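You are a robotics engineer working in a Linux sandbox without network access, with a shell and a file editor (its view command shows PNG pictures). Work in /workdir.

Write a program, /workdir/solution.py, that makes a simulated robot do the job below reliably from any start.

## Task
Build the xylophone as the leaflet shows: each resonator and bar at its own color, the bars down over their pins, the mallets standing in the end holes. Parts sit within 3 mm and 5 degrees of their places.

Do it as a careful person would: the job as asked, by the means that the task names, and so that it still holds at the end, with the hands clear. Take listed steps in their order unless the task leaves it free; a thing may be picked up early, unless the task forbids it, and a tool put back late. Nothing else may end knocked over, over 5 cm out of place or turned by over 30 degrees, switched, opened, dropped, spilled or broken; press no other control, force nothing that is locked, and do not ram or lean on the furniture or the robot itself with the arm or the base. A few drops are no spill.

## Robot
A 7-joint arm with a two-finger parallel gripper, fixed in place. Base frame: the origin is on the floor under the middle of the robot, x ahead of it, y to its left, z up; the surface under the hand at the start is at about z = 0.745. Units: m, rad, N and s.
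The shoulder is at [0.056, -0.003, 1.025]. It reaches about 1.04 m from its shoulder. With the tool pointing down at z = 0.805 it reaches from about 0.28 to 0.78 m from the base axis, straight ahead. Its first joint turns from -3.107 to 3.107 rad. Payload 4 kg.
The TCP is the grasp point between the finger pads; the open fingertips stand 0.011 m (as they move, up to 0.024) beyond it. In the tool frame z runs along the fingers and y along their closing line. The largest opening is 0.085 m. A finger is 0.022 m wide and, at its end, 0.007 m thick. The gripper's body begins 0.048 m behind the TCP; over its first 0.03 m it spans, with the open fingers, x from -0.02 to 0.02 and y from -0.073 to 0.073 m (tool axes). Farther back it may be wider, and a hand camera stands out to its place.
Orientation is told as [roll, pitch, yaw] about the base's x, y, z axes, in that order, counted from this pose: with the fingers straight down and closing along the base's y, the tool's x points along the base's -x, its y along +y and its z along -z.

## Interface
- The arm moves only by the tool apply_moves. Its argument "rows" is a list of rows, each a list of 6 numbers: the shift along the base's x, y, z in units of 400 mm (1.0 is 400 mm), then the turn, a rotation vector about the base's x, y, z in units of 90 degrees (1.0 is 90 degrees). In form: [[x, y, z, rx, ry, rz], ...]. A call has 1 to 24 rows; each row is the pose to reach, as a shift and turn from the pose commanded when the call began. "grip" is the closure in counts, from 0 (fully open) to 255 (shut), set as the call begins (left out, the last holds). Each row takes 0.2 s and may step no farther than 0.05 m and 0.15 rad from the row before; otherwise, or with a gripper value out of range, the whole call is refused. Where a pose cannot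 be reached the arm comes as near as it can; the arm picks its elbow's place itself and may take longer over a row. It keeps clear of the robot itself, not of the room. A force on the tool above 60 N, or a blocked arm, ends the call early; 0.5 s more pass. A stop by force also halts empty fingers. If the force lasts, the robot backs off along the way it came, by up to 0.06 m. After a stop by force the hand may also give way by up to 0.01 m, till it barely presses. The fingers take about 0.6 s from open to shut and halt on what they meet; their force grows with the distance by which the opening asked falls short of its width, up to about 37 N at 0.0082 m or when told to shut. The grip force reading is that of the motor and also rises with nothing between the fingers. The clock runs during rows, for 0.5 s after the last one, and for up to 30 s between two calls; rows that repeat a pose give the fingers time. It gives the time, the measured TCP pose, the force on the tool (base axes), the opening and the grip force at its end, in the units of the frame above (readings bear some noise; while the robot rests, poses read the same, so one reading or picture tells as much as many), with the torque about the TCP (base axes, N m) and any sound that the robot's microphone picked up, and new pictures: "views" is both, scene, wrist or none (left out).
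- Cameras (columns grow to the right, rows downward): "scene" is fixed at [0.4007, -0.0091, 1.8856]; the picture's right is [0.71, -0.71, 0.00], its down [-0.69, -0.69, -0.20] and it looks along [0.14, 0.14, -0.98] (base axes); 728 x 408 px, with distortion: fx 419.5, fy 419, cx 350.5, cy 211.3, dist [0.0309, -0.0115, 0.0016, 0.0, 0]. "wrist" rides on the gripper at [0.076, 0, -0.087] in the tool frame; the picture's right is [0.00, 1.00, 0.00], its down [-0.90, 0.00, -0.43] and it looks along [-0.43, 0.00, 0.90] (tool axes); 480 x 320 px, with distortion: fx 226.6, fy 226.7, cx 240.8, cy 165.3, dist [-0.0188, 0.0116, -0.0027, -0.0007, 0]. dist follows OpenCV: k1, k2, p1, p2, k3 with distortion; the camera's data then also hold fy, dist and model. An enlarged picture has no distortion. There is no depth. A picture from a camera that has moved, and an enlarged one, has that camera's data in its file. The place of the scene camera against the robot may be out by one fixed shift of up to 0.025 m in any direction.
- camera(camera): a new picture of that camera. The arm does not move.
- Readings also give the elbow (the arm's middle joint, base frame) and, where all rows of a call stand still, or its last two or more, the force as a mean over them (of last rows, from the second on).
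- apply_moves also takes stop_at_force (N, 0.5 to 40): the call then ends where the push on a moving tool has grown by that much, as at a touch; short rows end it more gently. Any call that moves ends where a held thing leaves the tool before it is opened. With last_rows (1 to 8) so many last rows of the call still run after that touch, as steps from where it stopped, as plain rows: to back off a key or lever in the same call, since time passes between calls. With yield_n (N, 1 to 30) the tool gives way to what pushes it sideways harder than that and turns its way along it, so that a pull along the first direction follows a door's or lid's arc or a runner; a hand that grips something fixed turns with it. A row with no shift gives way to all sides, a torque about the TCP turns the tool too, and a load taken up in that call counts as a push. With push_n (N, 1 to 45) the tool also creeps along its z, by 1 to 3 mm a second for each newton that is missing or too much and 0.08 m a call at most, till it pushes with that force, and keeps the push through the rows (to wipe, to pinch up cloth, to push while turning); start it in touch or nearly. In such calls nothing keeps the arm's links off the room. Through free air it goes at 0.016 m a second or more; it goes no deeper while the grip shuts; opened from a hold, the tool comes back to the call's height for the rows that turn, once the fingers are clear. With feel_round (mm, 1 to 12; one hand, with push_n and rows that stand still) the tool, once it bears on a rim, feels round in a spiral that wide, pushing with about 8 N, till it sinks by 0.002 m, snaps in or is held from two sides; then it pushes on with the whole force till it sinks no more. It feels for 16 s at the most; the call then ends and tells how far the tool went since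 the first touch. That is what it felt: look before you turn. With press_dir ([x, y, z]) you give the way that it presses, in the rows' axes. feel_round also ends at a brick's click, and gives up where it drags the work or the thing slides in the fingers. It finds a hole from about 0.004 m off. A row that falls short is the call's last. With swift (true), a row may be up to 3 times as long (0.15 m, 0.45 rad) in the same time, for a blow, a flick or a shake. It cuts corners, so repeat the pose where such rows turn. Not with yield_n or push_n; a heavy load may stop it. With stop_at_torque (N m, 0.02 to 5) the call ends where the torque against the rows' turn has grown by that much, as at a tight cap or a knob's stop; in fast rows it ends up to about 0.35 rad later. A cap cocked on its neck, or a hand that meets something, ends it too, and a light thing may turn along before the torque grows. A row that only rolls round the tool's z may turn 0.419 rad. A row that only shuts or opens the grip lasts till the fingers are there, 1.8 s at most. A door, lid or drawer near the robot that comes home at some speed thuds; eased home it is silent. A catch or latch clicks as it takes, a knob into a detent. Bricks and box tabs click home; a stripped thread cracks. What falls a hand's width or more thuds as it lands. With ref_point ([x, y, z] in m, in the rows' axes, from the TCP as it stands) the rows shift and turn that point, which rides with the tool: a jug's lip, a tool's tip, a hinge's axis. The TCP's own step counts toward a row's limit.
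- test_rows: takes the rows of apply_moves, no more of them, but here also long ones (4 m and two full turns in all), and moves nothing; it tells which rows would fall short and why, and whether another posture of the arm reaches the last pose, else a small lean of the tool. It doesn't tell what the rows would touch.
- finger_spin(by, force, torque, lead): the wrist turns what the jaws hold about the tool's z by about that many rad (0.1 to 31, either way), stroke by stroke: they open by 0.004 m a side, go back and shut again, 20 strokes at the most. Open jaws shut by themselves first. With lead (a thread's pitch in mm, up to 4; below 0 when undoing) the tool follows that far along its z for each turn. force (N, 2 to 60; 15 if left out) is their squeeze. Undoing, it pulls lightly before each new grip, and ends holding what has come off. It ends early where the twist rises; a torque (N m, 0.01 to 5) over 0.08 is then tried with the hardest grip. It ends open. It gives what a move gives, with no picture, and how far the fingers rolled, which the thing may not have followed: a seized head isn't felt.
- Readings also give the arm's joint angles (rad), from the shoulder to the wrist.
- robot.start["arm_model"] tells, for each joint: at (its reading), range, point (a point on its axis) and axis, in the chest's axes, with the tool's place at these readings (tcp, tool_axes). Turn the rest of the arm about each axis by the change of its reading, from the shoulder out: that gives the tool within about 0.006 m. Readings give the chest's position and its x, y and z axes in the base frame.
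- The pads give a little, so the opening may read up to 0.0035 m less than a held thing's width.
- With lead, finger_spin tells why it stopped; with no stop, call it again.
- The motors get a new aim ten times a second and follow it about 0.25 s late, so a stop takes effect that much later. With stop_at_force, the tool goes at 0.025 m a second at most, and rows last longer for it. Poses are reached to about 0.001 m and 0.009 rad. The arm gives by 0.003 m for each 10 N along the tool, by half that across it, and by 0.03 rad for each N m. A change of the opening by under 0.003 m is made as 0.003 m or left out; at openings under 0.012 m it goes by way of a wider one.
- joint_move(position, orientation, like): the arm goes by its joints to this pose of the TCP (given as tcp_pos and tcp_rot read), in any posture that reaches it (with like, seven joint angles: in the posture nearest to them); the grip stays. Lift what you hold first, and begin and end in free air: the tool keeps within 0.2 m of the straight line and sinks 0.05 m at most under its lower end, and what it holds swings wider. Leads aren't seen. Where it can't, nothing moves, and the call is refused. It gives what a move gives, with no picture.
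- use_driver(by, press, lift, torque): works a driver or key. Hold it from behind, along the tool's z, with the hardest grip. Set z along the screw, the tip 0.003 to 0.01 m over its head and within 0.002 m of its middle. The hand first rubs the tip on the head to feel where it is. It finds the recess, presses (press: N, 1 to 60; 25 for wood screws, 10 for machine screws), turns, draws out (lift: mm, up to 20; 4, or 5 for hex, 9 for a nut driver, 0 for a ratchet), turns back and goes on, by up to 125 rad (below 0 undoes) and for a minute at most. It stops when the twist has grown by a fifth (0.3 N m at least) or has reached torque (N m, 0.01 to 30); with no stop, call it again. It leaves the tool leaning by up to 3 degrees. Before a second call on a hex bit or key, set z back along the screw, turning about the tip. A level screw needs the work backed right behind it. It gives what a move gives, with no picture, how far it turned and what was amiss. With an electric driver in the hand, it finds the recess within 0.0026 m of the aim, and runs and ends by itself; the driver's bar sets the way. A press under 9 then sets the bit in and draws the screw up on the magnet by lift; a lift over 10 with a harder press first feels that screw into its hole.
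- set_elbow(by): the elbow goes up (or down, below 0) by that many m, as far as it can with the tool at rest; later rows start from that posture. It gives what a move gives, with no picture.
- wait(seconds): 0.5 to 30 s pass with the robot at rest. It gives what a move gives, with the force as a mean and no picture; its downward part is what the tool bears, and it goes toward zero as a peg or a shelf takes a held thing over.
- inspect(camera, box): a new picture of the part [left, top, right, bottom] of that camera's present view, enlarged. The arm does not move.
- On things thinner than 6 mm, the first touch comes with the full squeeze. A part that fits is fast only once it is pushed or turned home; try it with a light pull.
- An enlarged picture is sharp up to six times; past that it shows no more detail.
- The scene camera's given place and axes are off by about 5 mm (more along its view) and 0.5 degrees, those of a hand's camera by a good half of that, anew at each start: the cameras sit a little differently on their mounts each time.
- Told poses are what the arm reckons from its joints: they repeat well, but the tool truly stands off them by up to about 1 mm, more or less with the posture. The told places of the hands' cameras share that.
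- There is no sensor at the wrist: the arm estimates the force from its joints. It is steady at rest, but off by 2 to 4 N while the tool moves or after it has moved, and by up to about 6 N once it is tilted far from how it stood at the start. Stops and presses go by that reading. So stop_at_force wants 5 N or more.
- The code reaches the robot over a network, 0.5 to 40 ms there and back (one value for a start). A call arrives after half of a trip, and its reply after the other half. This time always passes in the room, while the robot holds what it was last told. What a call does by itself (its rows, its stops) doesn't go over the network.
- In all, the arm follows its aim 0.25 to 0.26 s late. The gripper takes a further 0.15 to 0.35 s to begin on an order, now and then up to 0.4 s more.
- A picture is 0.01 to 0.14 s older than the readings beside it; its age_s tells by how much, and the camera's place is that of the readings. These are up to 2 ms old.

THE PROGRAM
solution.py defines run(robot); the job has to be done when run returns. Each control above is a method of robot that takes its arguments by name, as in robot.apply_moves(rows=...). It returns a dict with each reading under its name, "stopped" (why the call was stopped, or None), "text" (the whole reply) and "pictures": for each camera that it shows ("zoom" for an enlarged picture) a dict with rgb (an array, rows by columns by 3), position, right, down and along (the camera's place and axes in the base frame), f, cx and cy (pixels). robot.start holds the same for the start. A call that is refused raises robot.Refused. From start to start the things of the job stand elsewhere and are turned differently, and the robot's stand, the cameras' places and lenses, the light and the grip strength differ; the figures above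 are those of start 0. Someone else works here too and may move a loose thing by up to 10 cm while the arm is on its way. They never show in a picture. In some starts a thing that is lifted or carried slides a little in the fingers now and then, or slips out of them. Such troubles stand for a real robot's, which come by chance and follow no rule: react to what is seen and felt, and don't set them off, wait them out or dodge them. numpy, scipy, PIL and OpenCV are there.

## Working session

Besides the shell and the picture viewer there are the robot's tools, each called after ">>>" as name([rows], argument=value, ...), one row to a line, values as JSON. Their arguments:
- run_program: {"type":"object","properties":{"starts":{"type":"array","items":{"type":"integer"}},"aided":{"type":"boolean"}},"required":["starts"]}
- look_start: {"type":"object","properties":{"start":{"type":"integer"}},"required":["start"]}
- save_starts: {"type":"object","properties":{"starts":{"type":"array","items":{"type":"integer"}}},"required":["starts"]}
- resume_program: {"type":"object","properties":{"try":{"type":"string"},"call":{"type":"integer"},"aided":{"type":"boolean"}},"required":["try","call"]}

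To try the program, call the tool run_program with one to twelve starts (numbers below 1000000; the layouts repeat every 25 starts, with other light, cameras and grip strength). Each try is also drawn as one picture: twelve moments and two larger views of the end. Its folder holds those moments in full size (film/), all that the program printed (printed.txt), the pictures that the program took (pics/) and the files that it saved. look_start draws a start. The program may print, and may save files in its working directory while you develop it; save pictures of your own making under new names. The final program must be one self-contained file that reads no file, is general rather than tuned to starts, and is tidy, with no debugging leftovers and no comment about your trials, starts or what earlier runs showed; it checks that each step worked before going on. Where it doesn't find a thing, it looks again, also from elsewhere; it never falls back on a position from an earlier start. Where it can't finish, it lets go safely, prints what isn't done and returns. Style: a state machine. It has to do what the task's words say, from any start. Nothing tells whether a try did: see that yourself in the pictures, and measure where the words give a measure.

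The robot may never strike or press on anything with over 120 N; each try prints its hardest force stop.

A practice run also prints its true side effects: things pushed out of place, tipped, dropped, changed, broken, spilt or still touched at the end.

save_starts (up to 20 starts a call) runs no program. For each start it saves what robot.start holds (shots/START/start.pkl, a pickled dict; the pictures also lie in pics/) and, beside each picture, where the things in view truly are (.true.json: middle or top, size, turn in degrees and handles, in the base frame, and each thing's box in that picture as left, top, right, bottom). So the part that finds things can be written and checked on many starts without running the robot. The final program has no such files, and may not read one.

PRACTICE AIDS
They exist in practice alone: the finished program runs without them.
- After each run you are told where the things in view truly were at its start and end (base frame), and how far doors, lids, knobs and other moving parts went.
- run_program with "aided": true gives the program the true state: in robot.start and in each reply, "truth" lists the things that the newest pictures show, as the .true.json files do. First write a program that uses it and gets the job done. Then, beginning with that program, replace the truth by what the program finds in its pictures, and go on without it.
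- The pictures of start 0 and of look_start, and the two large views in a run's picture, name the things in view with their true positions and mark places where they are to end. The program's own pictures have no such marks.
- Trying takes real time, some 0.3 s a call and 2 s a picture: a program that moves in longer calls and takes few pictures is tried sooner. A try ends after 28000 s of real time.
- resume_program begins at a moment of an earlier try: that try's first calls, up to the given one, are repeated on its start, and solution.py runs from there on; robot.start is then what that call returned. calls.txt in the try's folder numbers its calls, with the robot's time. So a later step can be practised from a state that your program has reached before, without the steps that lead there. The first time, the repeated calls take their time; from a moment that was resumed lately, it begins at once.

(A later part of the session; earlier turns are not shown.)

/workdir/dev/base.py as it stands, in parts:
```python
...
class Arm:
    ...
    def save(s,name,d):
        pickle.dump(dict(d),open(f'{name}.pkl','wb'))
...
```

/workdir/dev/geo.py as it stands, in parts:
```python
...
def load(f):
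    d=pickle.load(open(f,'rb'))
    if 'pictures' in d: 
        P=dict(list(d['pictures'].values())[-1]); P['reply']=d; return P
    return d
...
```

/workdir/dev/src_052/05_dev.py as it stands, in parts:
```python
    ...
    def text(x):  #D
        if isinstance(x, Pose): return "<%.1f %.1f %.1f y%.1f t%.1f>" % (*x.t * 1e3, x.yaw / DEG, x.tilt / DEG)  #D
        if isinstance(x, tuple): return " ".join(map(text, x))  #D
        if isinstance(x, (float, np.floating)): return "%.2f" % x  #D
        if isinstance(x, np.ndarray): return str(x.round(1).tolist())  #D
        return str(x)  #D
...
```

>>> run_program(starts=[1524,1601,1704,1807,1910,2011,2113,2217,2319,2420,2522,2623])

```text
start 1524: the program ran to its end; ended at 737 s after 423 calls; force stops 0; side effects: none; picture: runs/052_start1524/film.png
truly, at the start (base frame, m): xylophone frame middle [0.603, 0.048, 0.793], turned -94.0 degrees; red resonator middle [0.487, -0.258, 0.795], turned -91.0 degrees; red xylophone bar middle [0.477, 0.401, 0.761], turned 2.0 degrees; orange resonator middle [0.43, -0.201, 0.791], turned -91.0 degrees; orange xylophone bar middle [0.604, 0.397, 0.761], turned 2.0 degrees; yellow resonator middle [0.545, -0.26, 0.787], turned -91.0 degrees; yellow xylophone bar middle [0.352, 0.389, 0.761], turned 2.0 degrees; green resonator middle [0.372, -0.2, 0.785], turned -91.0 degrees; green xylophone bar middle [0.561, 0.404, 0.761], turned 2.0 degrees; teal resonator middle [0.429, -0.257, 0.781], turned -91.0 degrees; teal xylophone bar middle [0.436, 0.392, 0.761], turned 2.0 degrees; blue resonator middle [0.546, -0.204, 0.778], turned -91.0 degrees; blue xylophone bar middle [0.645, 0.407, 0.761], turned 2.0 degrees; purple resonator middle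 [0.384, -0.367, 0.776], turned -91.0 degrees; purple xylophone bar middle [0.52, 0.395, 0.761], turned 2.0 degrees; pink resonator middle [0.488, -0.202, 0.774], turned -91.0 degrees
truly, at the end (base frame, m): xylophone frame middle [0.603, 0.048, 0.793], turned -94.0 degrees; red xylophone bar middle [0.614, 0.187, 0.853], turned -94.0 degrees; orange xylophone bar middle [0.611, 0.148, 0.853], turned -94.0 degrees; yellow resonator middle [0.608, 0.108, 0.809], turned 10.0 degrees; yellow xylophone bar middle [0.607, 0.108, 0.853], turned -94.0 degrees; green resonator middle [0.605, 0.068, 0.811], turned -6.0 degrees; green xylophone bar middle [0.606, 0.068, 0.853], turned -94.0 degrees; teal resonator middle [0.602, 0.028, 0.815], turned -5.0 degrees; teal xylophone bar middle [0.602, 0.029, 0.853], turned -94.0 degrees; blue resonator middle [0.599, -0.012, 0.818], turned -81.0 degrees; blue xylophone bar middle [0.599, -0.012, 0.853], turned -94.0 degrees; purple resonator middle [0.595, -0.052, 0.82], turned -108.0 degrees; purple xylophone bar middle [0.596, -0.052, 0.853], turned -94.0 degrees; pink resonator middle [0.593, -0.092, 0.821], turned -6.0 degrees; pink xylophone bar middle [0.593, -0.092, 0.853], turned -94.0 degrees; pin rail middle [0.645, 0.045, 0.848], turned 86.0 degrees
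The xylophone is built.

start 1601: the program ran to its end; ended at 677 s after 401 calls; force stops 0; side effects: none; picture: runs/052_start1601/film.png
truly, at the start (base frame, m): xylophone frame middle [0.604, 0.008, 0.793], turned -87.0 degrees; red resonator middle [0.486, -0.313, 0.795], turned -90.0 degrees; red xylophone bar middle [0.475, 0.353, 0.761], turned -3.0 degrees; orange resonator middle [0.424, -0.202, 0.781], turned -92.0 degrees; orange xylophone bar middle [0.6, 0.339, 0.761], turned -3.0 degrees; yellow resonator middle [0.544, -0.313, 0.787], turned -90.0 degrees; yellow xylophone bar middle [0.348, 0.35, 0.761], turned -3.0 degrees; green resonator middle [0.37, -0.257, 0.785], turned -90.0 degrees; green xylophone bar middle [0.559, 0.349, 0.761], turned -3.0 degrees; teal resonator middle [0.428, -0.313, 0.781], turned -90.0 degrees; teal xylophone bar middle [0.432, 0.347, 0.761], turned -3.0 degrees; blue resonator middle [0.544, -0.257, 0.778], turned -90.0 degrees; blue xylophone bar middle [0.642, 0.345, 0.761], turned -3.0 degrees; purple resonator middle [0.37, -0.313, 0.776], turned -90.0 degrees; purple xylophone bar middle [0.516, 0.343, 0.761], turned -3.0 degrees; pink resonator middle [0.477, -0.202, 0.764], turned -173.0 degrees
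truly, at the end (base frame, m): xylophone frame middle [0.604, 0.008, 0.793], turned -87.0 degrees; red resonator middle [0.597, 0.148, 0.801], turned -42.0 degrees; red xylophone bar middle [0.596, 0.148, 0.853], turned -87.0 degrees; orange resonator middle [0.599, 0.108, 0.805], turned 1.0 degrees; orange xylophone bar middle [0.598, 0.108, 0.853], turned -87.0 degrees; yellow resonator middle [0.6, 0.068, 0.809], turned 18.0 degrees; yellow xylophone bar middle [0.6, 0.068, 0.853], turned -87.0 degrees; green resonator middle [0.603, 0.028, 0.811], turned -101.0 degrees; green xylophone bar middle [0.603, 0.029, 0.853], turned -87.0 degrees; teal resonator middle [0.605, -0.012, 0.815], turned -101.0 degrees; teal xylophone bar middle [0.605, -0.012, 0.853], turned -87.0 degrees; blue resonator middle [0.607, -0.052, 0.818], turned 168.0 degrees; blue xylophone bar middle [0.608, -0.052, 0.853], turned -87.0 degrees; purple resonator middle [0.61, -0.092, 0.82], turned -101.0 degrees; purple xylophone bar middle [0.611, -0.091, 0.853], turned -87.0 degrees; pink resonator middle [0.611, -0.132, 0.821], turned 161.0 degrees
The xylophone is built.

start 1704: the program ran to its end; ended at 690 s after 399 calls; force stops 0; side effects: none; picture: runs/052_start1704/film.png
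truly, at the start (base frame, m): xylophone frame middle [0.546, -0.04, 0.793], turned -93.0 degrees; red resonator middle [0.489, -0.366, 0.795], turned -92.0 degrees; red xylophone bar middle [0.496, 0.306, 0.761], turned 3.0 degrees; orange resonator middle [0.399, -0.254, 0.781], turned -122.0 degrees; orange xylophone bar middle [0.622, 0.305, 0.761], turned 3.0 degrees; yellow resonator middle [0.547, -0.368, 0.787], turned -92.0 degrees; yellow xylophone bar middle [0.361, 0.207, 0.761], turned -6.0 degrees; green resonator middle [0.375, -0.307, 0.785], turned -92.0 degrees; green xylophone bar middle [0.58, 0.311, 0.761], turned 3.0 degrees; teal resonator middle [0.431, -0.365, 0.781], turned -92.0 degrees; teal xylophone bar middle [0.454, 0.296, 0.761], turned 3.0 degrees; blue resonator middle [0.549, -0.312, 0.778], turned -92.0 degrees; blue xylophone bar middle [0.664, 0.315, 0.761], turned 3.0 degrees; purple resonator middle [0.373, -0.363, 0.776], turned -92.0 degrees; purple xylophone bar middle [0.538, 0.3, 0.761], turned 3.0 degrees; pink resonator middle [0.491, -0.31, 0.774], turned -92.0 degrees
truly, at the end (base frame, m): xylophone frame middle [0.546, -0.04, 0.793], turned -93.0 degrees; red resonator middle [0.554, 0.1, 0.801], turned -34.0 degrees; red xylophone bar middle [0.554, 0.099, 0.853], turned -92.0 degrees; orange resonator middle [0.552, 0.06, 0.805], turned -35.0 degrees; orange xylophone bar middle [0.551, 0.06, 0.853], turned -92.0 degrees; yellow resonator middle [0.549, 0.02, 0.809], turned 11.0 degrees; yellow xylophone bar middle [0.55, 0.02, 0.853], turned -93.0 degrees; green resonator middle [0.547, -0.02, 0.811], turned 11.0 degrees; green xylophone bar middle [0.548, -0.02, 0.853], turned -93.0 degrees; teal resonator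 middle [0.546, -0.06, 0.815], turned -109.0 degrees; teal xylophone bar middle [0.545, -0.06, 0.853], turned -93.0 degrees; blue resonator middle [0.544, -0.1, 0.818], turned 160.0 degrees; blue xylophone bar middle [0.544, -0.1, 0.853], turned -92.0 degrees; purple resonator middle [0.541, -0.14, 0.82], turned -109.0 degrees; purple xylophone bar middle [0.542, -0.14, 0.853], turned -93.0 degrees; pink resonator middle [0.539, -0.18, 0.821], turned -125.0 degrees
The xylophone is built.

start 1807: the program ran to its end; ended at 937 s after 539 calls; force stops 0; side effects: none; picture: runs/052_start1807/film.png
truly, at the start (base frame, m): xylophone frame middle [0.604, -0.002, 0.793], turned -82.0 degrees; red resonator middle [0.536, -0.313, 0.795], turned -90.0 degrees; red xylophone bar middle [0.527, 0.344, 0.761], turned -4.0 degrees; orange resonator middle [0.472, -0.206, 0.781], turned -16.0 degrees; orange xylophone bar middle [0.653, 0.328, 0.761], turned -4.0 degrees; yellow resonator middle [0.637, -0.311, 0.787], turned 2.0 degrees; yellow xylophone bar middle [0.401, 0.343, 0.761], turned -4.0 degrees; green resonator middle [0.42, -0.257, 0.785], turned -90.0 degrees; green xylophone bar middle [0.611, 0.338, 0.761], turned -4.0 degrees; teal resonator middle [0.478, -0.313, 0.781], turned -90.0 degrees; teal xylophone bar middle [0.485, 0.338, 0.761], turned -4.0 degrees; blue resonator middle [0.594, -0.257, 0.778], turned -90.0 degrees; blue xylophone bar middle [0.695, 0.333, 0.761], turned -4.0 degrees; purple resonator middle [0.42, -0.313, 0.776], turned -90.0 degrees; purple xylophone bar middle [0.569, 0.333, 0.761], turned -4.0 degrees; pink resonator middle [0.536, -0.257, 0.774], turned -90.0 degrees
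truly, at the end (base frame, m): xylophone frame middle [0.604, -0.002, 0.793], turned -82.0 degrees; red xylophone bar middle [0.585, 0.137, 0.853], turned -82.0 degrees; orange xylophone bar middle [0.591, 0.097, 0.853], turned -81.0 degrees; yellow resonator middle [0.596, 0.057, 0.809], turned 115.0 degrees; yellow xylophone bar middle [0.595, 0.057, 0.853], turned -82.0 degrees; green resonator middle [0.602, 0.018, 0.811], turned -112.0 degrees; green xylophone bar middle [0.602, 0.018, 0.853], turned -81.0 degrees; teal resonator middle [0.607, -0.022, 0.815], turned -112.0 degrees; teal xylophone bar middle [0.608, -0.021, 0.853], turned -82.0 degrees; blue resonator middle [0.612, -0.061, 0.818], turned 173.0 degrees; blue xylophone bar middle [0.613, -0.061, 0.853], turned -81.0 degrees; purple resonator middle [0.618, -0.101, 0.82], turned -96.0 degrees; purple xylophone bar middle [0.619, -0.101, 0.853], turned -81.0 degrees; pink resonator middle [0.625, -0.141, 0.821], turned 8.0 degrees; pink xylophone bar middle [0.625, -0.14, 0.853], turned -81.0 degrees; pin rail middle [0.563, -0.008, 0.848], turned -82.0 degrees
The xylophone is built.

start 1910: the program ran to its end; ended at 785 s after 460 calls; force stops 0; side effects: none; picture: runs/052_start1910/film.png
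truly, at the start (base frame, m): xylophone frame middle [0.625, -0.1, 0.793], turned -90.0 degrees; red resonator middle [0.537, -0.419, 0.795], turned -87.0 degrees; red xylophone bar middle [0.534, 0.239, 0.761], turned 0.0 degrees; orange resonator middle [0.476, -0.366, 0.791], turned -87.0 degrees; orange xylophone bar middle [0.66, 0.231, 0.761], turned 0.0 degrees; yellow resonator middle [0.638, -0.425, 0.787], turned -179.0 degrees; yellow xylophone bar middle [0.408, 0.231, 0.761], turned 0.0 degrees; green resonator middle [0.418, -0.37, 0.785], turned -87.0 degrees; green xylophone bar middle [0.618, 0.239, 0.761], turned 0.0 degrees; teal resonator middle [0.479, -0.422, 0.781], turned -87.0 degrees; teal xylophone bar middle [0.492, 0.231, 0.761], turned 0.0 degrees; blue resonator middle [0.592, -0.36, 0.778], turned -87.0 degrees; blue xylophone bar middle [0.715, 0.18, 0.761], turned -14.0 degrees; purple resonator middle [0.421, -0.426, 0.776], turned -87.0 degrees; purple xylophone bar middle [0.576, 0.231, 0.761], turned 0.0 degrees; pink resonator middle [0.534, -0.363, 0.774], turned -87.0 degrees
truly, at the end (base frame, m): xylophone frame middle [0.625, -0.1, 0.793], turned -90.0 degrees; red resonator middle [0.625, 0.039, 0.801], turned -41.0 degrees; red xylophone bar middle [0.626, 0.04, 0.853], turned -90.0 degrees; orange resonator middle [0.625, -0.001, 0.805], turned 19.0 degrees; orange xylophone bar middle [0.626, -0.001, 0.853], turned -90.0 degrees; yellow resonator middle [0.626, -0.041, 0.809], turned -89.0 degrees; yellow xylophone bar middle [0.625, -0.041, 0.853], turned -90.0 degrees; green resonator middle [0.625, -0.081, 0.811], turned -101.0 degrees; green xylophone bar middle [0.627, -0.081, 0.853], turned -90.0 degrees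; teal resonator middle [0.626, -0.12, 0.815], turned -96.0 degrees; teal xylophone bar middle [0.625, -0.121, 0.853], turned -90.0 degrees; blue resonator middle [0.624, -0.16, 0.818], turned -40.0 degrees; blue xylophone bar middle [0.626, -0.161, 0.853], turned -90.0 degrees; purple resonator middle [0.626, -0.2, 0.82], turned -101.0 degrees; purple xylophone bar middle [0.626, -0.201, 0.853], turned -90.0 degrees; pink resonator middle [0.625, -0.241, 0.821], turned -147.0 degrees
The xylophone is built.

start 2011: the program ran to its end; ended at 769 s after 453 calls; force stops 0; side effects: none; picture: runs/052_start2011/film.png
truly, at the start (base frame, m): xylophone frame middle [0.595, -0.052, 0.793], turned -90.0 degrees; red resonator middle [0.487, -0.369, 0.795], turned -90.0 degrees; red xylophone bar middle [0.483, 0.296, 0.761], turned -3.0 degrees; orange resonator middle [0.466, -0.258, 0.781], turned 34.0 degrees; orange xylophone bar middle [0.608, 0.281, 0.761], turned -3.0 degrees; yellow resonator middle [0.545, -0.369, 0.787], turned -90.0 degrees; yellow xylophone bar middle [0.357, 0.294, 0.761], turned -3.0 degrees; green resonator middle [0.371, -0.314, 0.785], turned -90.0 degrees; green xylophone bar middle [0.567, 0.291, 0.761], turned -3.0 degrees; teal resonator middle [0.429, -0.37, 0.781], turned -90.0 degrees; teal xylophone bar middle [0.44, 0.29, 0.761], turned -3.0 degrees; blue resonator middle [0.545, -0.313, 0.778], turned -90.0 degrees; blue xylophone bar middle [0.651, 0.287, 0.761], turned -3.0 degrees; purple resonator middle [0.371, -0.37, 0.776], turned -90.0 degrees; purple xylophone bar middle [0.524, 0.285, 0.761], turned -3.0 degrees; pink resonator middle [0.487, -0.313, 0.774], turned -90.0 degrees
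truly, at the end (base frame, m): xylophone frame middle [0.595, -0.052, 0.793], turned -90.0 degrees; red resonator middle [0.594, 0.088, 0.801], turned -26.0 degrees; red xylophone bar middle [0.595, 0.088, 0.853], turned -90.0 degrees; orange xylophone bar middle [0.595, 0.048, 0.853], turned -90.0 degrees; yellow resonator middle [0.596, 0.008, 0.809], turned 16.0 degrees; yellow xylophone bar middle [0.595, 0.008, 0.853], turned -90.0 degrees; green resonator middle [0.596, -0.032, 0.811], turned -97.0 degrees; green xylophone bar middle [0.596, -0.031, 0.853], turned -91.0 degrees; teal resonator middle [0.596, -0.072, 0.815], turned -104.0 degrees; teal xylophone bar middle [0.595, -0.072, 0.853], turned -90.0 degrees; blue resonator middle [0.596, -0.112, 0.818], turned 1.0 degrees; blue xylophone bar middle [0.596, -0.112, 0.853], turned -90.0 degrees; purple resonator middle [0.596, -0.152, 0.82], turned -104.0 degrees; purple xylophone bar middle [0.597, -0.152, 0.853], turned -91.0 degrees; pink resonator middle [0.596, -0.191, 0.821], turned 0.0 degrees; pink xylophone bar middle [0.596, -0.192, 0.853], turned -90.0 degrees
The xylophone is built.

start 2113: the program ran to its end; ended at 538 s after 269 calls; force stops 0; side effects: xylo pipe green on the floor; picture: runs/052_start2113/film.png
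truly, at the start (base frame, m): xylophone frame middle [0.55, -0.036, 0.793], turned -106.0 degrees; red resonator middle [0.486, -0.366, 0.795], turned -95.0 degrees; red xylophone bar middle [0.488, 0.31, 0.761], turned -2.0 degrees; orange resonator middle [0.433, -0.306, 0.791], turned -95.0 degrees; orange xylophone bar middle [0.614, 0.299, 0.761], turned -2.0 degrees; yellow resonator middle [0.543, -0.371, 0.787], turned -95.0 degrees; yellow xylophone bar middle [0.331, 0.326, 0.757], turned -3.0 degrees; green resonator middle [0.375, -0.301, 0.785], turned -95.0 degrees; green xylophone bar middle [0.572, 0.308, 0.761], turned -2.0 degrees; teal resonator middle [0.428, -0.361, 0.781], turned -95.0 degrees; teal xylophone bar middle [0.446, 0.303, 0.761], turned -2.0 degrees; blue resonator middle [0.548, -0.316, 0.778], turned -95.0 degrees; blue xylophone bar middle [0.656, 0.306, 0.761], turned -2.0 degrees; purple resonator middle [0.37, -0.356, 0.776], turned -95.0 degrees; purple xylophone bar middle [0.53, 0.301, 0.761], turned -2.0 degrees; pink resonator middle [0.491, -0.311, 0.774], turned -95.0 degrees
truly, at the end (base frame, m): xylophone frame middle [0.55, -0.036, 0.793], turned -106.0 degrees; red resonator middle [0.588, 0.1, 0.801], turned -36.0 degrees; red xylophone bar middle [0.488, 0.31, 0.761], turned -2.0 degrees; orange resonator middle [0.577, 0.06, 0.805], turned -1.0 degrees; orange xylophone bar middle [0.614, 0.299, 0.761], turned -2.0 degrees; yellow resonator middle [0.566, 0.022, 0.809], turned 9.0 degrees; yellow xylophone bar middle [0.331, 0.326, 0.757], turned -3.0 degrees; green resonator middle [0.321, -0.217, 0.014], turned -165.0 degrees; green xylophone bar middle [0.572, 0.308, 0.761], turned -2.0 degrees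; teal resonator middle [0.428, -0.361, 0.781], turned -95.0 degrees; teal xylophone bar middle [0.446, 0.303, 0.761], turned -2.0 degrees; blue resonator middle [0.548, -0.316, 0.778], turned -95.0 degrees; blue xylophone bar middle [0.656, 0.306, 0.761], turned -2.0 degrees; purple resonator middle [0.37, -0.356, 0.776], turned -95.0 degrees; purple xylophone bar middle [0.53, 0.301, 0.761], turned -2.0 degrees; pink resonator middle [0.491, -0.311, 0.774], turned -95.0 degrees
Not mounted: green resonator, teal resonator, blue resonator, purple resonator, pink resonator, pin rail, pin rail, red bar, orange bar, yellow bar, green bar, teal bar, blue bar, purple bar, pink bar, mallet, mallet

start 2217: the program ran to its end; ended at 1119 s after 612 calls; force stops 0; side effects: none; picture: runs/052_start2217/film.png
truly, at the start (base frame, m): xylophone frame middle [0.566, -0.058, 0.793], turned -96.0 degrees; red resonator middle [0.486, -0.372, 0.795], turned -87.0 degrees; red xylophone bar middle [0.479, 0.292, 0.761], turned -2.0 degrees; orange resonator middle [0.432, -0.264, 0.781], turned 66.0 degrees; orange xylophone bar middle [0.605, 0.279, 0.761], turned -2.0 degrees; yellow resonator middle [0.585, -0.365, 0.787], turned 7.0 degrees; yellow xylophone bar middle [0.325, 0.234, 0.76], turned 6.0 degrees; green resonator middle [0.367, -0.322, 0.785], turned -87.0 degrees; green xylophone bar middle [0.563, 0.289, 0.761], turned -2.0 degrees; teal resonator middle [0.428, -0.375, 0.781], turned -87.0 degrees; teal xylophone bar middle [0.437, 0.286, 0.761], turned -2.0 degrees; blue resonator middle [0.541, -0.313, 0.778], turned -87.0 degrees; blue xylophone bar middle [0.647, 0.286, 0.761], turned -2.0 degrees; purple resonator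 middle [0.37, -0.378, 0.776], turned -87.0 degrees; purple xylophone bar middle [0.521, 0.283, 0.761], turned -2.0 degrees; pink resonator middle [0.483, -0.316, 0.774], turned -87.0 degrees
truly, at the end (base frame, m): xylophone frame middle [0.566, -0.058, 0.793], turned -96.0 degrees; red resonator middle [0.58, 0.082, 0.801], turned -32.0 degrees; red xylophone bar middle [0.58, 0.082, 0.853], turned -96.0 degrees; orange resonator middle [0.576, 0.042, 0.805], turned 150.0 degrees; orange xylophone bar middle [0.576, 0.042, 0.853], turned -96.0 degrees; yellow resonator middle [0.571, 0.001, 0.809], turned -18.0 degrees; yellow xylophone bar middle [0.572, 0.002, 0.853], turned -96.0 degrees; green resonator middle [0.569, -0.038, 0.811], turned -47.0 degrees; green xylophone bar middle [0.568, -0.038, 0.853], turned -96.0 degrees; teal resonator middle [0.564, -0.078, 0.815], turned -107.0 degrees; teal xylophone bar middle [0.564, -0.078, 0.853], turned -96.0 degrees; blue resonator middle [0.56, -0.118, 0.818], turned -93.0 degrees; blue xylophone bar middle [0.561, -0.118, 0.853], turned -96.0 degrees; purple resonator middle [0.556, -0.158, 0.82], turned -108.0 degrees; purple xylophone bar middle [0.556, -0.157, 0.853], turned -95.0 degrees; pink resonator middle [0.552, -0.197, 0.821], turned -123.0 degrees
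The xylophone is built.

start 2319: the program ran to its end; ended at 708 s after 411 calls; force stops 0; side effects: none; picture: runs/052_start2319/film.png
truly, at the start (base frame, m): xylophone frame middle [0.582, -0.058, 0.793], turned -89.0 degrees; red resonator middle [0.486, -0.363, 0.795], turned -90.0 degrees; red xylophone bar middle [0.483, 0.279, 0.761], turned 0.0 degrees; orange resonator middle [0.428, -0.307, 0.791], turned -90.0 degrees; orange xylophone bar middle [0.609, 0.271, 0.761], turned 0.0 degrees; yellow resonator middle [0.544, -0.363, 0.787], turned -90.0 degrees; yellow xylophone bar middle [0.357, 0.271, 0.761], turned 0.0 degrees; green resonator middle [0.37, -0.307, 0.785], turned -90.0 degrees; green xylophone bar middle [0.567, 0.279, 0.761], turned 0.0 degrees; teal resonator middle [0.428, -0.363, 0.781], turned -90.0 degrees; teal xylophone bar middle [0.441, 0.271, 0.761], turned 0.0 degrees; blue resonator middle [0.544, -0.307, 0.778], turned -90.0 degrees; blue xylophone bar middle [0.651, 0.279, 0.761], turned 0.0 degrees; purple resonator middle [0.37, -0.363, 0.776], turned -90.0 degrees; purple xylophone bar middle [0.525, 0.271, 0.761], turned 0.0 degrees; pink resonator middle [0.475, -0.254, 0.764], turned 154.0 degrees
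truly, at the end (base frame, m): xylophone frame middle [0.582, -0.058, 0.793], turned -89.0 degrees; red xylophone bar middle [0.581, 0.082, 0.853], turned -89.0 degrees; orange xylophone bar middle [0.581, 0.042, 0.853], turned -89.0 degrees; yellow resonator middle [0.582, 0.002, 0.809], turned -104.0 degrees; yellow xylophone bar middle [0.582, 0.002, 0.853], turned -89.0 degrees; green resonator middle [0.582, -0.038, 0.811], turned -104.0 degrees; green xylophone bar middle [0.583, -0.037, 0.853], turned -89.0 degrees; teal resonator middle [0.582, -0.079, 0.815], turned -104.0 degrees; teal xylophone bar middle [0.583, -0.078, 0.853], turned -89.0 degrees; blue resonator middle [0.584, -0.118, 0.818], turned 157.0 degrees; blue xylophone bar middle [0.584, -0.117, 0.853], turned -89.0 degrees; purple resonator middle [0.584, -0.159, 0.82], turned -104.0 degrees; purple xylophone bar middle [0.584, -0.157, 0.853], turned -90.0 degrees; pink resonator middle [0.585, -0.199, 0.821], turned -130.0 degrees; pink xylophone bar middle [0.584, -0.198, 0.853], turned -89.0 degrees; pin rail middle [0.541, -0.058, 0.848], turned -89.0 degrees
The xylophone is built.

start 2420: the program ran to its end; ended at 1094 s after 585 calls; force stops 0; side effects: none; picture: runs/052_start2420/film.png
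truly, at the start (base frame, m): xylophone frame middle [0.575, -0.05, 0.793], turned -90.0 degrees; red resonator middle [0.486, -0.363, 0.795], turned -90.0 degrees; red xylophone bar middle [0.489, 0.287, 0.761], turned 0.0 degrees; orange resonator middle [0.406, -0.254, 0.781], turned -122.0 degrees; orange xylophone bar middle [0.615, 0.279, 0.761], turned 0.0 degrees; yellow resonator middle [0.544, -0.363, 0.787], turned -90.0 degrees; yellow xylophone bar middle [0.354, 0.218, 0.761], turned -177.0 degrees; green resonator middle [0.37, -0.307, 0.785], turned -90.0 degrees; green xylophone bar middle [0.573, 0.287, 0.761], turned 0.0 degrees; teal resonator middle [0.428, -0.363, 0.781], turned -90.0 degrees; teal xylophone bar middle [0.447, 0.278, 0.761], turned 0.0 degrees; blue resonator middle [0.544, -0.307, 0.778], turned -90.0 degrees; blue xylophone bar middle [0.676, 0.204, 0.761], turned 3.0 degrees; purple resonator middle [0.37, -0.363, 0.776], turned -90.0 degrees; purple xylophone bar middle [0.531, 0.279, 0.761], turned 0.0 degrees; pink resonator middle [0.463, -0.198, 0.764], turned -119.0 degrees
truly, at the end (base frame, m): xylophone frame middle [0.575, -0.05, 0.793], turned -90.0 degrees; red resonator middle [0.576, 0.09, 0.801], turned -22.0 degrees; red xylophone bar middle [0.576, 0.09, 0.853], turned -90.0 degrees; orange xylophone bar middle [0.575, 0.05, 0.853], turned -90.0 degrees; yellow resonator middle [0.576, 0.01, 0.809], turned 15.0 degrees; yellow xylophone bar middle [0.575, 0.01, 0.853], turned -90.0 degrees; green resonator middle [0.575, -0.031, 0.811], turned -101.0 degrees; green xylophone bar middle [0.575, -0.03, 0.853], turned -90.0 degrees; teal resonator middle [0.575, -0.07, 0.815], turned -105.0 degrees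; teal xylophone bar middle [0.575, -0.07, 0.853], turned -90.0 degrees; blue resonator middle [0.575, -0.111, 0.818], turned -90.0 degrees; blue xylophone bar middle [0.576, -0.11, 0.853], turned -90.0 degrees; purple resonator middle [0.576, -0.151, 0.82], turned -105.0 degrees; purple xylophone bar middle [0.576, -0.15, 0.853], turned -90.0 degrees; pink resonator middle [0.576, -0.19, 0.821], turned 26.0 degrees; pink xylophone bar middle [0.576, -0.19, 0.853], turned -90.0 degrees
The xylophone is built.

start 2522: the program ran to its end; ended at 816 s after 480 calls; force stops 0; side effects: none; picture: runs/052_start2522/film.png
truly, at the start (base frame, m): xylophone frame middle [0.629, -0.095, 0.793], turned -93.0 degrees; red resonator middle [0.536, -0.413, 0.795], turned -90.0 degrees; red xylophone bar middle [0.524, 0.25, 0.761], turned 1.0 degrees; orange resonator middle [0.478, -0.357, 0.791], turned -90.0 degrees; orange xylophone bar middle [0.651, 0.244, 0.761], turned 1.0 degrees; yellow resonator middle [0.594, -0.413, 0.787], turned -90.0 degrees; yellow xylophone bar middle [0.396, 0.177, 0.761], turned -178.0 degrees; green resonator middle [0.42, -0.357, 0.785], turned -90.0 degrees; green xylophone bar middle [0.608, 0.251, 0.761], turned 1.0 degrees; teal resonator middle [0.478, -0.413, 0.781], turned -90.0 degrees; teal xylophone bar middle [0.483, 0.241, 0.761], turned 1.0 degrees; blue resonator middle [0.594, -0.357, 0.778], turned -90.0 degrees; blue xylophone bar middle [0.692, 0.253, 0.761], turned 1.0 degrees; purple resonator middle [0.42, -0.413, 0.776], turned -90.0 degrees; purple xylophone bar middle [0.567, 0.242, 0.761], turned 1.0 degrees; pink resonator middle [0.536, -0.357, 0.774], turned -90.0 degrees
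truly, at the end (base frame, m): xylophone frame middle [0.629, -0.095, 0.793], turned -93.0 degrees; red xylophone bar middle [0.639, 0.044, 0.853], turned -93.0 degrees; orange resonator middle [0.635, 0.005, 0.805], turned 12.0 degrees; orange xylophone bar middle [0.635, 0.005, 0.853], turned -93.0 degrees; yellow resonator middle [0.633, -0.035, 0.809], turned 12.0 degrees; yellow xylophone bar middle [0.634, -0.035, 0.853], turned -93.0 degrees; green resonator middle [0.631, -0.075, 0.811], turned -108.0 degrees; green xylophone bar middle [0.631, -0.075, 0.853], turned -93.0 degrees; teal resonator middle [0.628, -0.114, 0.815], turned -107.0 degrees; teal xylophone bar middle [0.629, -0.115, 0.853], turned -93.0 degrees; blue resonator middle [0.625, -0.155, 0.818], turned -3.0 degrees; blue xylophone bar middle [0.626, -0.154, 0.853], turned -93.0 degrees; purple resonator middle [0.623, -0.195, 0.82], turned -108.0 degrees; purple xylophone bar middle [0.624, -0.195, 0.853], turned -93.0 degrees; pink resonator middle [0.622, -0.235, 0.821], turned -124.0 degrees; pink xylophone bar middle [0.621, -0.235, 0.853], turned -93.0 degrees
The xylophone is built.

start 2623: the program ran to its end; ended at 672 s after 402 calls; force stops 0; side effects: none; picture: runs/052_start2623/film.png
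truly, at the start (base frame, m): xylophone frame middle [0.654, -0.032, 0.793], turned -83.0 degrees; red resonator middle [0.536, -0.363, 0.795], turned -90.0 degrees; red xylophone bar middle [0.528, 0.31, 0.761], turned -3.0 degrees; orange resonator middle [0.478, -0.307, 0.791], turned -90.0 degrees; orange xylophone bar middle [0.653, 0.296, 0.761], turned -3.0 degrees; yellow resonator middle [0.594, -0.363, 0.787], turned -90.0 degrees; yellow xylophone bar middle [0.402, 0.308, 0.761], turned -3.0 degrees; green resonator middle [0.42, -0.307, 0.785], turned -90.0 degrees; green xylophone bar middle [0.612, 0.306, 0.761], turned -3.0 degrees; teal resonator middle [0.478, -0.363, 0.781], turned -90.0 degrees; teal xylophone bar middle [0.486, 0.304, 0.761], turned -3.0 degrees; blue resonator middle [0.594, -0.307, 0.778], turned -90.0 degrees; blue xylophone bar middle [0.696, 0.302, 0.761], turned -3.0 degrees; purple resonator middle [0.42, -0.363, 0.776], turned -90.0 degrees; purple xylophone bar middle [0.57, 0.3, 0.761], turned -3.0 degrees; pink resonator middle [0.513, -0.256, 0.764], turned -35.0 degrees
truly, at the end (base frame, m): xylophone frame middle [0.654, -0.032, 0.793], turned -83.0 degrees; red resonator middle [0.636, 0.106, 0.801], turned -53.0 degrees; red xylophone bar middle [0.636, 0.106, 0.853], turned -83.0 degrees; orange xylophone bar middle [0.642, 0.067, 0.853], turned -83.0 degrees; yellow resonator middle [0.647, 0.027, 0.809], turned -98.0 degrees; yellow xylophone bar middle [0.646, 0.027, 0.853], turned -83.0 degrees; green resonator middle [0.652, -0.013, 0.811], turned -97.0 degrees; green xylophone bar middle [0.652, -0.013, 0.853], turned -83.0 degrees; teal resonator middle [0.657, -0.053, 0.815], turned -97.0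 degrees; teal xylophone bar middle [0.657, -0.052, 0.853], turned -83.0 degrees; blue resonator middle [0.662, -0.092, 0.818], turned 172.0 degrees; blue xylophone bar middle [0.662, -0.092, 0.853], turned -83.0 degrees; purple resonator middle [0.667, -0.132, 0.82], turned -98.0 degrees; purple xylophone bar middle [0.668, -0.131, 0.853], turned -83.0 degrees; pink resonator middle [0.672, -0.171, 0.821], turned -57.0 degrees; pink xylophone bar middle [0.672, -0.171, 0.853], turned -83.0 degrees
The xylophone is built.
```

```bash
cd /workdir/dev; Q=1 python3 verify.py 052 2>&1 | cut -c1-170; cd ../runs/052_start2113; python3 - <<'EOF'
import glob
fs = sorted(glob.glob('pics/*_zoom.png'))
calls=[l.split() for l in open('calls.txt')]
it=iter(fs); out=[]
for c in calls:
    f=next(it)[5:8] if c[3]=='inspect' else ''
    if 78<int(c[0])<135: out.append(f"{c[0]}:{c[1]}{c[3][0]}{f}")
print(' '.join(out))
EOF
```

```text
052_start1524 Rail max 1.0 mm 0.1 deg, least support 0.74 | Bar max 1.4 mm 0.2 deg, least support 0.84 | Mallet max 2.0 mm 0.8 deg, least support 0.92
052_start1601 Rail max 1.2 mm 0.1 deg, least support 0.84 | Bar max 1.1 mm 0.4 deg, least support 0.80 | Mallet max 1.6 mm 0.2 deg, least support 0.91
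052_start1704 Rail max 1.2 mm 0.1 deg, least support 0.84 | Bar max 2.4 mm 0.4 deg, least support 0.80 | Mallet max 2.0 mm 1.3 deg, least support 0.97
052_start1807 Rail max 1.6 mm 0.1 deg, least support 0.80 | Bar max 1.5 mm 0.5 deg, least support 0.85 | Mallet max 2.9 mm 1.9 deg, least support 0.73
052_start1910 Rail max 1.0 mm 0.1 deg, least support 0.83 | Bar max 2.7 mm 0.4 deg, least support 0.72 | Mallet max 1.3 mm 0.3 deg, least support 0.92
052_start2011 Rail max 1.2 mm 0.1 deg, least support 0.70 | Bar max 2.5 mm 1.0 deg, least support 0.77 | Mallet max 1.9 mm 0.2 deg, least support 0.74
052_start2113 Rail max 0.0 mm 0.0 deg, least support 0.00 | Bar max 0.0 mm 0.0 deg, least support 0.00 | Mallet max 0.0 mm 0.0 deg, least support 0.00
052_start2217 Rail max 1.1 mm 0.1 deg, least support 0.86 | Bar max 1.3 mm 0.3 deg, least support 0.82 | Mallet max 2.0 mm 1.5 deg, least support 0.93
052_start2319 Rail max 1.3 mm 0.2 deg, least support 0.81 | Bar max 3.0 mm 0.5 deg, least support 0.76 | Mallet max 2.4 mm 1.9 deg, least support 0.92
052_start2420 Rail max 1.4 mm 0.1 deg, least support 0.69 | Bar max 4.3 mm 0.4 deg, least support 0.57 | Mallet max 0.8 mm 0.3 deg, least support 0.89
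052_start2522 Rail max 1.4 mm 0.0 deg, least support 0.80 | Bar max 2.7 mm 0.3 deg, least support 0.82 | Mallet max 2.8 mm 1.5 deg, least support 0.92
052_start2623 Rail max 0.9 mm 0.1 deg, least support 0.85 | Bar max 1.5 mm 0.4 deg, least support 0.86 | Mallet max 1.1 mm 0.4 deg, least support 0.94
79:166.8a 80:166.8i099 81:168.1a 82:172.5a 83:174.0a 84:175.7a 85:175.7i105 86:179.4a 87:179.4i107 88:181.4a 89:181.4i109 90:184.2a 91:186.1a 92:187.8a 93:189.1a 94:190.8a 95:193.5a 96:196.2a 97:196.2i119 98:198.2a 99:198.2i121 100:201.5a 101:201.5i123 102:203.8a 103:203.9i125 104:206.2a 105:206.2i127 106:211.7a 107:215.4a 108:215.4i131 109:219.2a 110:219.2i133 111:221.1a 112:221.2i135 113:223.1a 114:223.1i138 115:225.4a 116:225.5i140 117:228.0a 118:228.0i142 119:228.8s 120:231.0a 121:231.0i145 122:232.2s 123:235.9a 124:235.9i149 125:237.6s 126:239.5a 127:239.6i152 128:254.2a 129:259.5a 130:261.0a 131:261.1i157 132:264.8a 133:264.8i159 134:267.2a
```

```bash
cd /workdir/runs/052_start2113; python3 - <<'EOF'
from PIL import Image, ImageDraw
ids=[107,109,123,125,127,131]
W,H=400,267
im=Image.new('RGB',(W*3,H*2))
for k,i in enumerate(ids):
    p=Image.open(f'pics/{i:03d}_zoom.png').convert('RGB'); p.thumbnail((W,H))
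    d=ImageDraw.Draw(p); d.text((3,3),str(i),fill=(255,255,0))
    im.paste(p,((k%3)*W,(k//3)*H))
im.save('/workdir/pics/f2113.png')
EOF
ls film; cat pics/109_zoom.json
```

```text
00_0s.png
01_33s.png
02_53s.png
03_104s.png
04_123s.png
05_155s.png
06_184s.png
07_236s.png
08_284s.png
09_364s.png
10_441s.png
11_538s.png
{"position": [0.4294, -0.3538, 0.9652], "right": [-0.7045, -0.7097, 0.001], "down": [-0.6408, 0.6367, 0.4289], "along": [-0.3051, 0.3015, -0.9033], "f": 675.8, "cx": 239.0, "cy": 167.7, "age_s": 0.031}
```

View /workdir/pics/f2113.png

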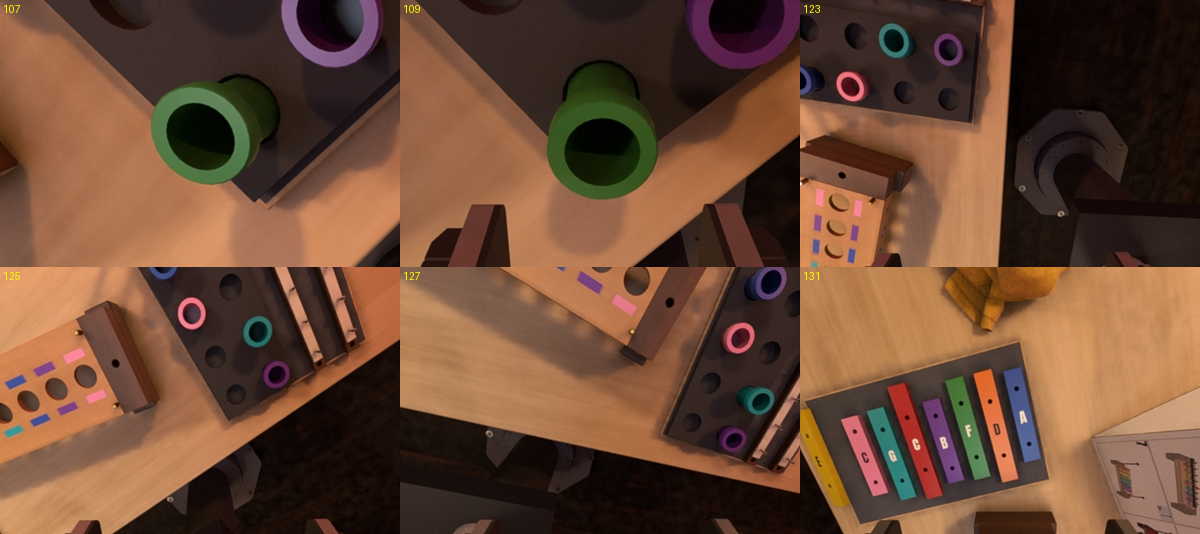

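```bash
cd /workdir/runs; python3 - <<'EOF'
import glob,json,os
for d in sorted(glob.glob('052_*'),key=lambda d:int(d.split('start')[1])):
    fs=sorted(glob.glob(d+'/pics/*_zoom.json'),key=lambda f:int(os.path.basename(f).split('_')[0]))
    calls=[l.split() for l in open(d+'/calls.txt')]
    it=iter(fs); s=''; idx=[]
    for c in calls:
        if c[3]=='inspect':
            f=next(it); j=json.load(open(f)); ch='S' if abs(j['cx']-240)<25 and j['cy']>225 and j['cy']<265 and 320<j['f']<360 else 'i'
            s+=ch; idx.append(os.path.basename(f)[:3])
        elif c[3]=='apply_moves': s+='a'; idx.append('')
    import re
    out=[]
    for m in re.finditer(r'(a+S){3,}',s):
        if m.start()>60: out.append('%s|S%d@%s'%(s[max(m.start()-16,0):m.start()],m.group().count('S'),idx[m.start()+m.group().index('S')]))
    print(d[9:],len(out),' '.join(out))
EOF
```

```text
1524 1 aaaiaiaiaaaaaiai|S3@377
1601 0 
1704 0 
1807 1 aaaaaiaiaiaaaiai|S3@313
1910 3 aiaiaiaaaaaaaiai|S3@276 aiaiaiaaaaaaaiai|S3@331 aiaiaiaaaaaaaiai|S3@406
2011 1 aaiaiaiaaaaaaiai|S3@371
2113 1 aiaiaiaaaaaaaiai|S66@123
2217 6 aaiaiaaaaaaaaiai|S3@106 Saiaiaiaaaaaaiai|S3@130 iaiaiaiaaaaaaiai|S3@170 Saiaiaiaaaaaaiai|S3@194 aiaiaiaaaaaaaiai|S3@367 aiaiaiaiaaaaaiai|S3@482
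2319 1 aiaiaiaaaaaaaiai|S3@338
2420 4 iaiaiaiaaaaaaiai|S3@249 aaiaiaaaaiaaaiai|S3@306 iaaiaiaaaaaaaiai|S3@331 aaaaiaiaiaiaaiai|S3@384
2522 2 SaSaiaiaaaaaaiai|S3@083 iaiaiaiaaaaaaiai|S3@252
2623 0 
```

View /workdir/pics/end.png

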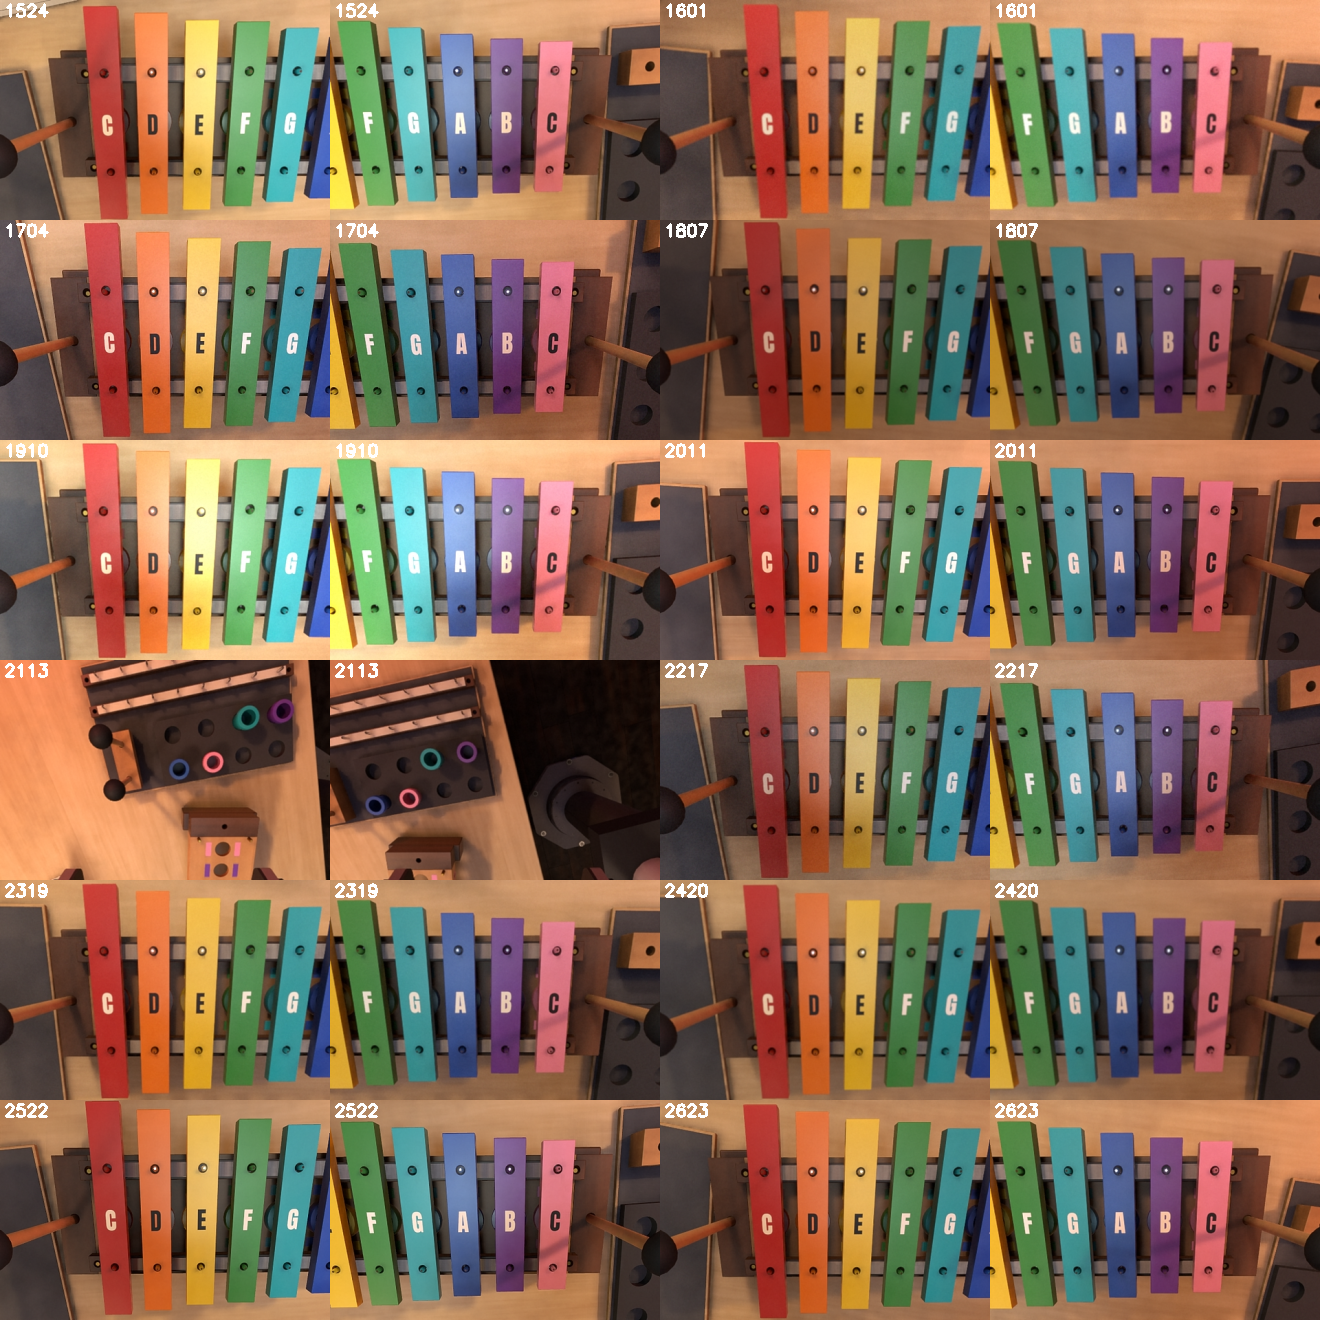

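```bash
cd /workdir/runs; python3 - <<'EOF'
import glob,json,os
from PIL import Image, ImageDraw
for n in (1807,2522,2319):
    calls=[l.split() for l in open(f'052_start{n}/calls.txt')]
    print(n,''.join({'inspect':'i','apply_moves':'a'}.get(c[3],'e') for c in calls)[-190:])
ev={1524:[377],1807:[313],1910:[276,331,406],2011:[371],2217:[106,130,170,194,367,482],2319:[338],2420:[249,306,331,384],2522:[83,252]}
W,H=200,133; items=[(n,i) for n in ev for i in ev[n]]
im=Image.new('RGB',(W*8,H*5))
for k,(n,i) in enumerate(items):
    fs=sorted(glob.glob(f'052_start{n}/pics/*_zoom.png'),key=lambda f:int(os.path.basename(f).split('_')[0]))
    j=[int(os.path.basename(f).split('_')[0]) for f in fs].index(i)
    for m,f in enumerate((fs[j-3],fs[j+1])):
        p=Image.open(f).convert('RGB').resize((W,H)); ImageDraw.Draw(p).text((3,3),f'{n} {os.path.basename(f)[:3]}',fill=(255,255,0))
        im.paste(p,(((k%4)*2+m)*W,(k//4)*H))
im.save('/workdir/pics/ev.png')
EOF
cat /workdir/dev/verify.py | head -50
```

```text
1807 aiaaaaiaiaaaaaiaiaiaiaiaaaaiaiaaaiaaaaaiaaaaaiaaaaaiaaaaaiaiaiaaaaiaiaaaaiaaaaaieaaaaaiaaaaaiaaaaaiaaaaaiaaaaaiaaaaaiaaaaaiaaaaaiaaaaaiaaaaaiaaaaaiaaaaaiaaaaaiaaaaaiaaaaaiaaaaaiaaaaaiaiaiaaa
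2522 aiaiaaaiaiaiaaaaiaiaaaiaiaiaaaaiaiaaaiaiaiaiaiaaaaiaiaaaiaiaiaaaaiaiaaaaaiaiaiaaaaiaiaaaiaiaiaaaaiaiaaaaiaiaiaiaiaaaaiaiaaaiaaaaaiaaaaaiaaaaaiaaaaaiaiaiaaaaiaiaaaaaiaaaaaiaaaaaiaaaaaiaiaiaaa
2319 aaaaiaiaaaiaiaiaaaaiaiaaaiaiaiaaaaiaiaaaaaiaiaiaiaiaaaaiaiaaaaiaiaiaaaaaaaiaiaiaiaiaiaiaaaaiaiaaaaiaiaiaaaaiaiaaaiaiaiaaaaiaiaaaaaiaiaiaiaaiaaaaaiaiaaaaiaiaiaaaaiaiaaaaaaiaaaaaiaaaaaiaiaiaaa
# measures the end state in the last two pictures of a run, against the frame seen in the same pictures
from lib import *
import sys
sheet=[]
for d in sorted(glob.glob(f'/workdir/runs/{sys.argv[1]}*')):
    files=sorted(glob.glob(d+'/pics/*_zoom.png'),key=lambda f:int(os.path.basename(f).split('_')[0]))[-2:]
    views=[]
    for f in files:
        P=json.load(open(f[:-4]+'.json')); P['rgb']=cv2.imread(f)[:,:,::-1].copy(); views.append(View(P,told_camera(P)))
    s=Scene(); s.frame=Pose()
    for p in s.parts: p.seat=p.seats(s.mounted)[0]; p.lost=False
    mid=np.mean([v.camera.t+v.camera.R[:,2]*(DECK_Z-v.camera.t[2])/v.camera.R[2,2] for v in views],axis=0)
    guess=max((search_frame(v,mid,.4,s.bars) for v in views),key=lambda r:r[0])[1]
    rel=[]
    for v in views:
        s.set_frame(guess); f=s.fit_frame(v,around(guess,4*MM,8*MM),leeway(5,5,.5,2),Slat); f=s.fit_frame(v,[f.pose],leeway(3,3,.5,1))
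        v.camera=f.pose.inv@v.camera
    s.set_frame(Pose()); out={}
    for p in s.parts:
        if isinstance(p,Resonator): continue
        sig=leeway(2,2,.5,1) if isinstance(p,Slat) else leeway(2,1,1,0)
        f=best_fit(views,p.edges,p.seatings(p.pose) if isinstance(p,Mallet) else [p.pose],sig,3*MM,s.screens(p)); off=p.pose.inv@f.pose
        pt=p.tip/2 if isinstance(p,Mallet) else 0*EZ
        out.setdefault(type(p).__name__,[]).append((np.linalg.norm(off@pt-pt)/MM,(off.tilt if isinstance(p,Mallet) else np.linalg.norm(rotvec(off.R)))/DEG,f.support))
    print(os.path.basename(d),' | '.join('%s max %.1f mm %.1f deg, least support %.2f'%(k,np.max(v,0)[0],np.max(v,0)[1],np.min(v,0)[2]) for k,v in out.items()))
    for v in views:
        im=cv2.resize(v.rgb,(330,220),interpolation=cv2.INTER_AREA); cv2.putText(im,d.split('start')[1],(4,16),0,.55,(255,255,255),2); sheet.append(im)
show(tile(sheet,4),'end')
```

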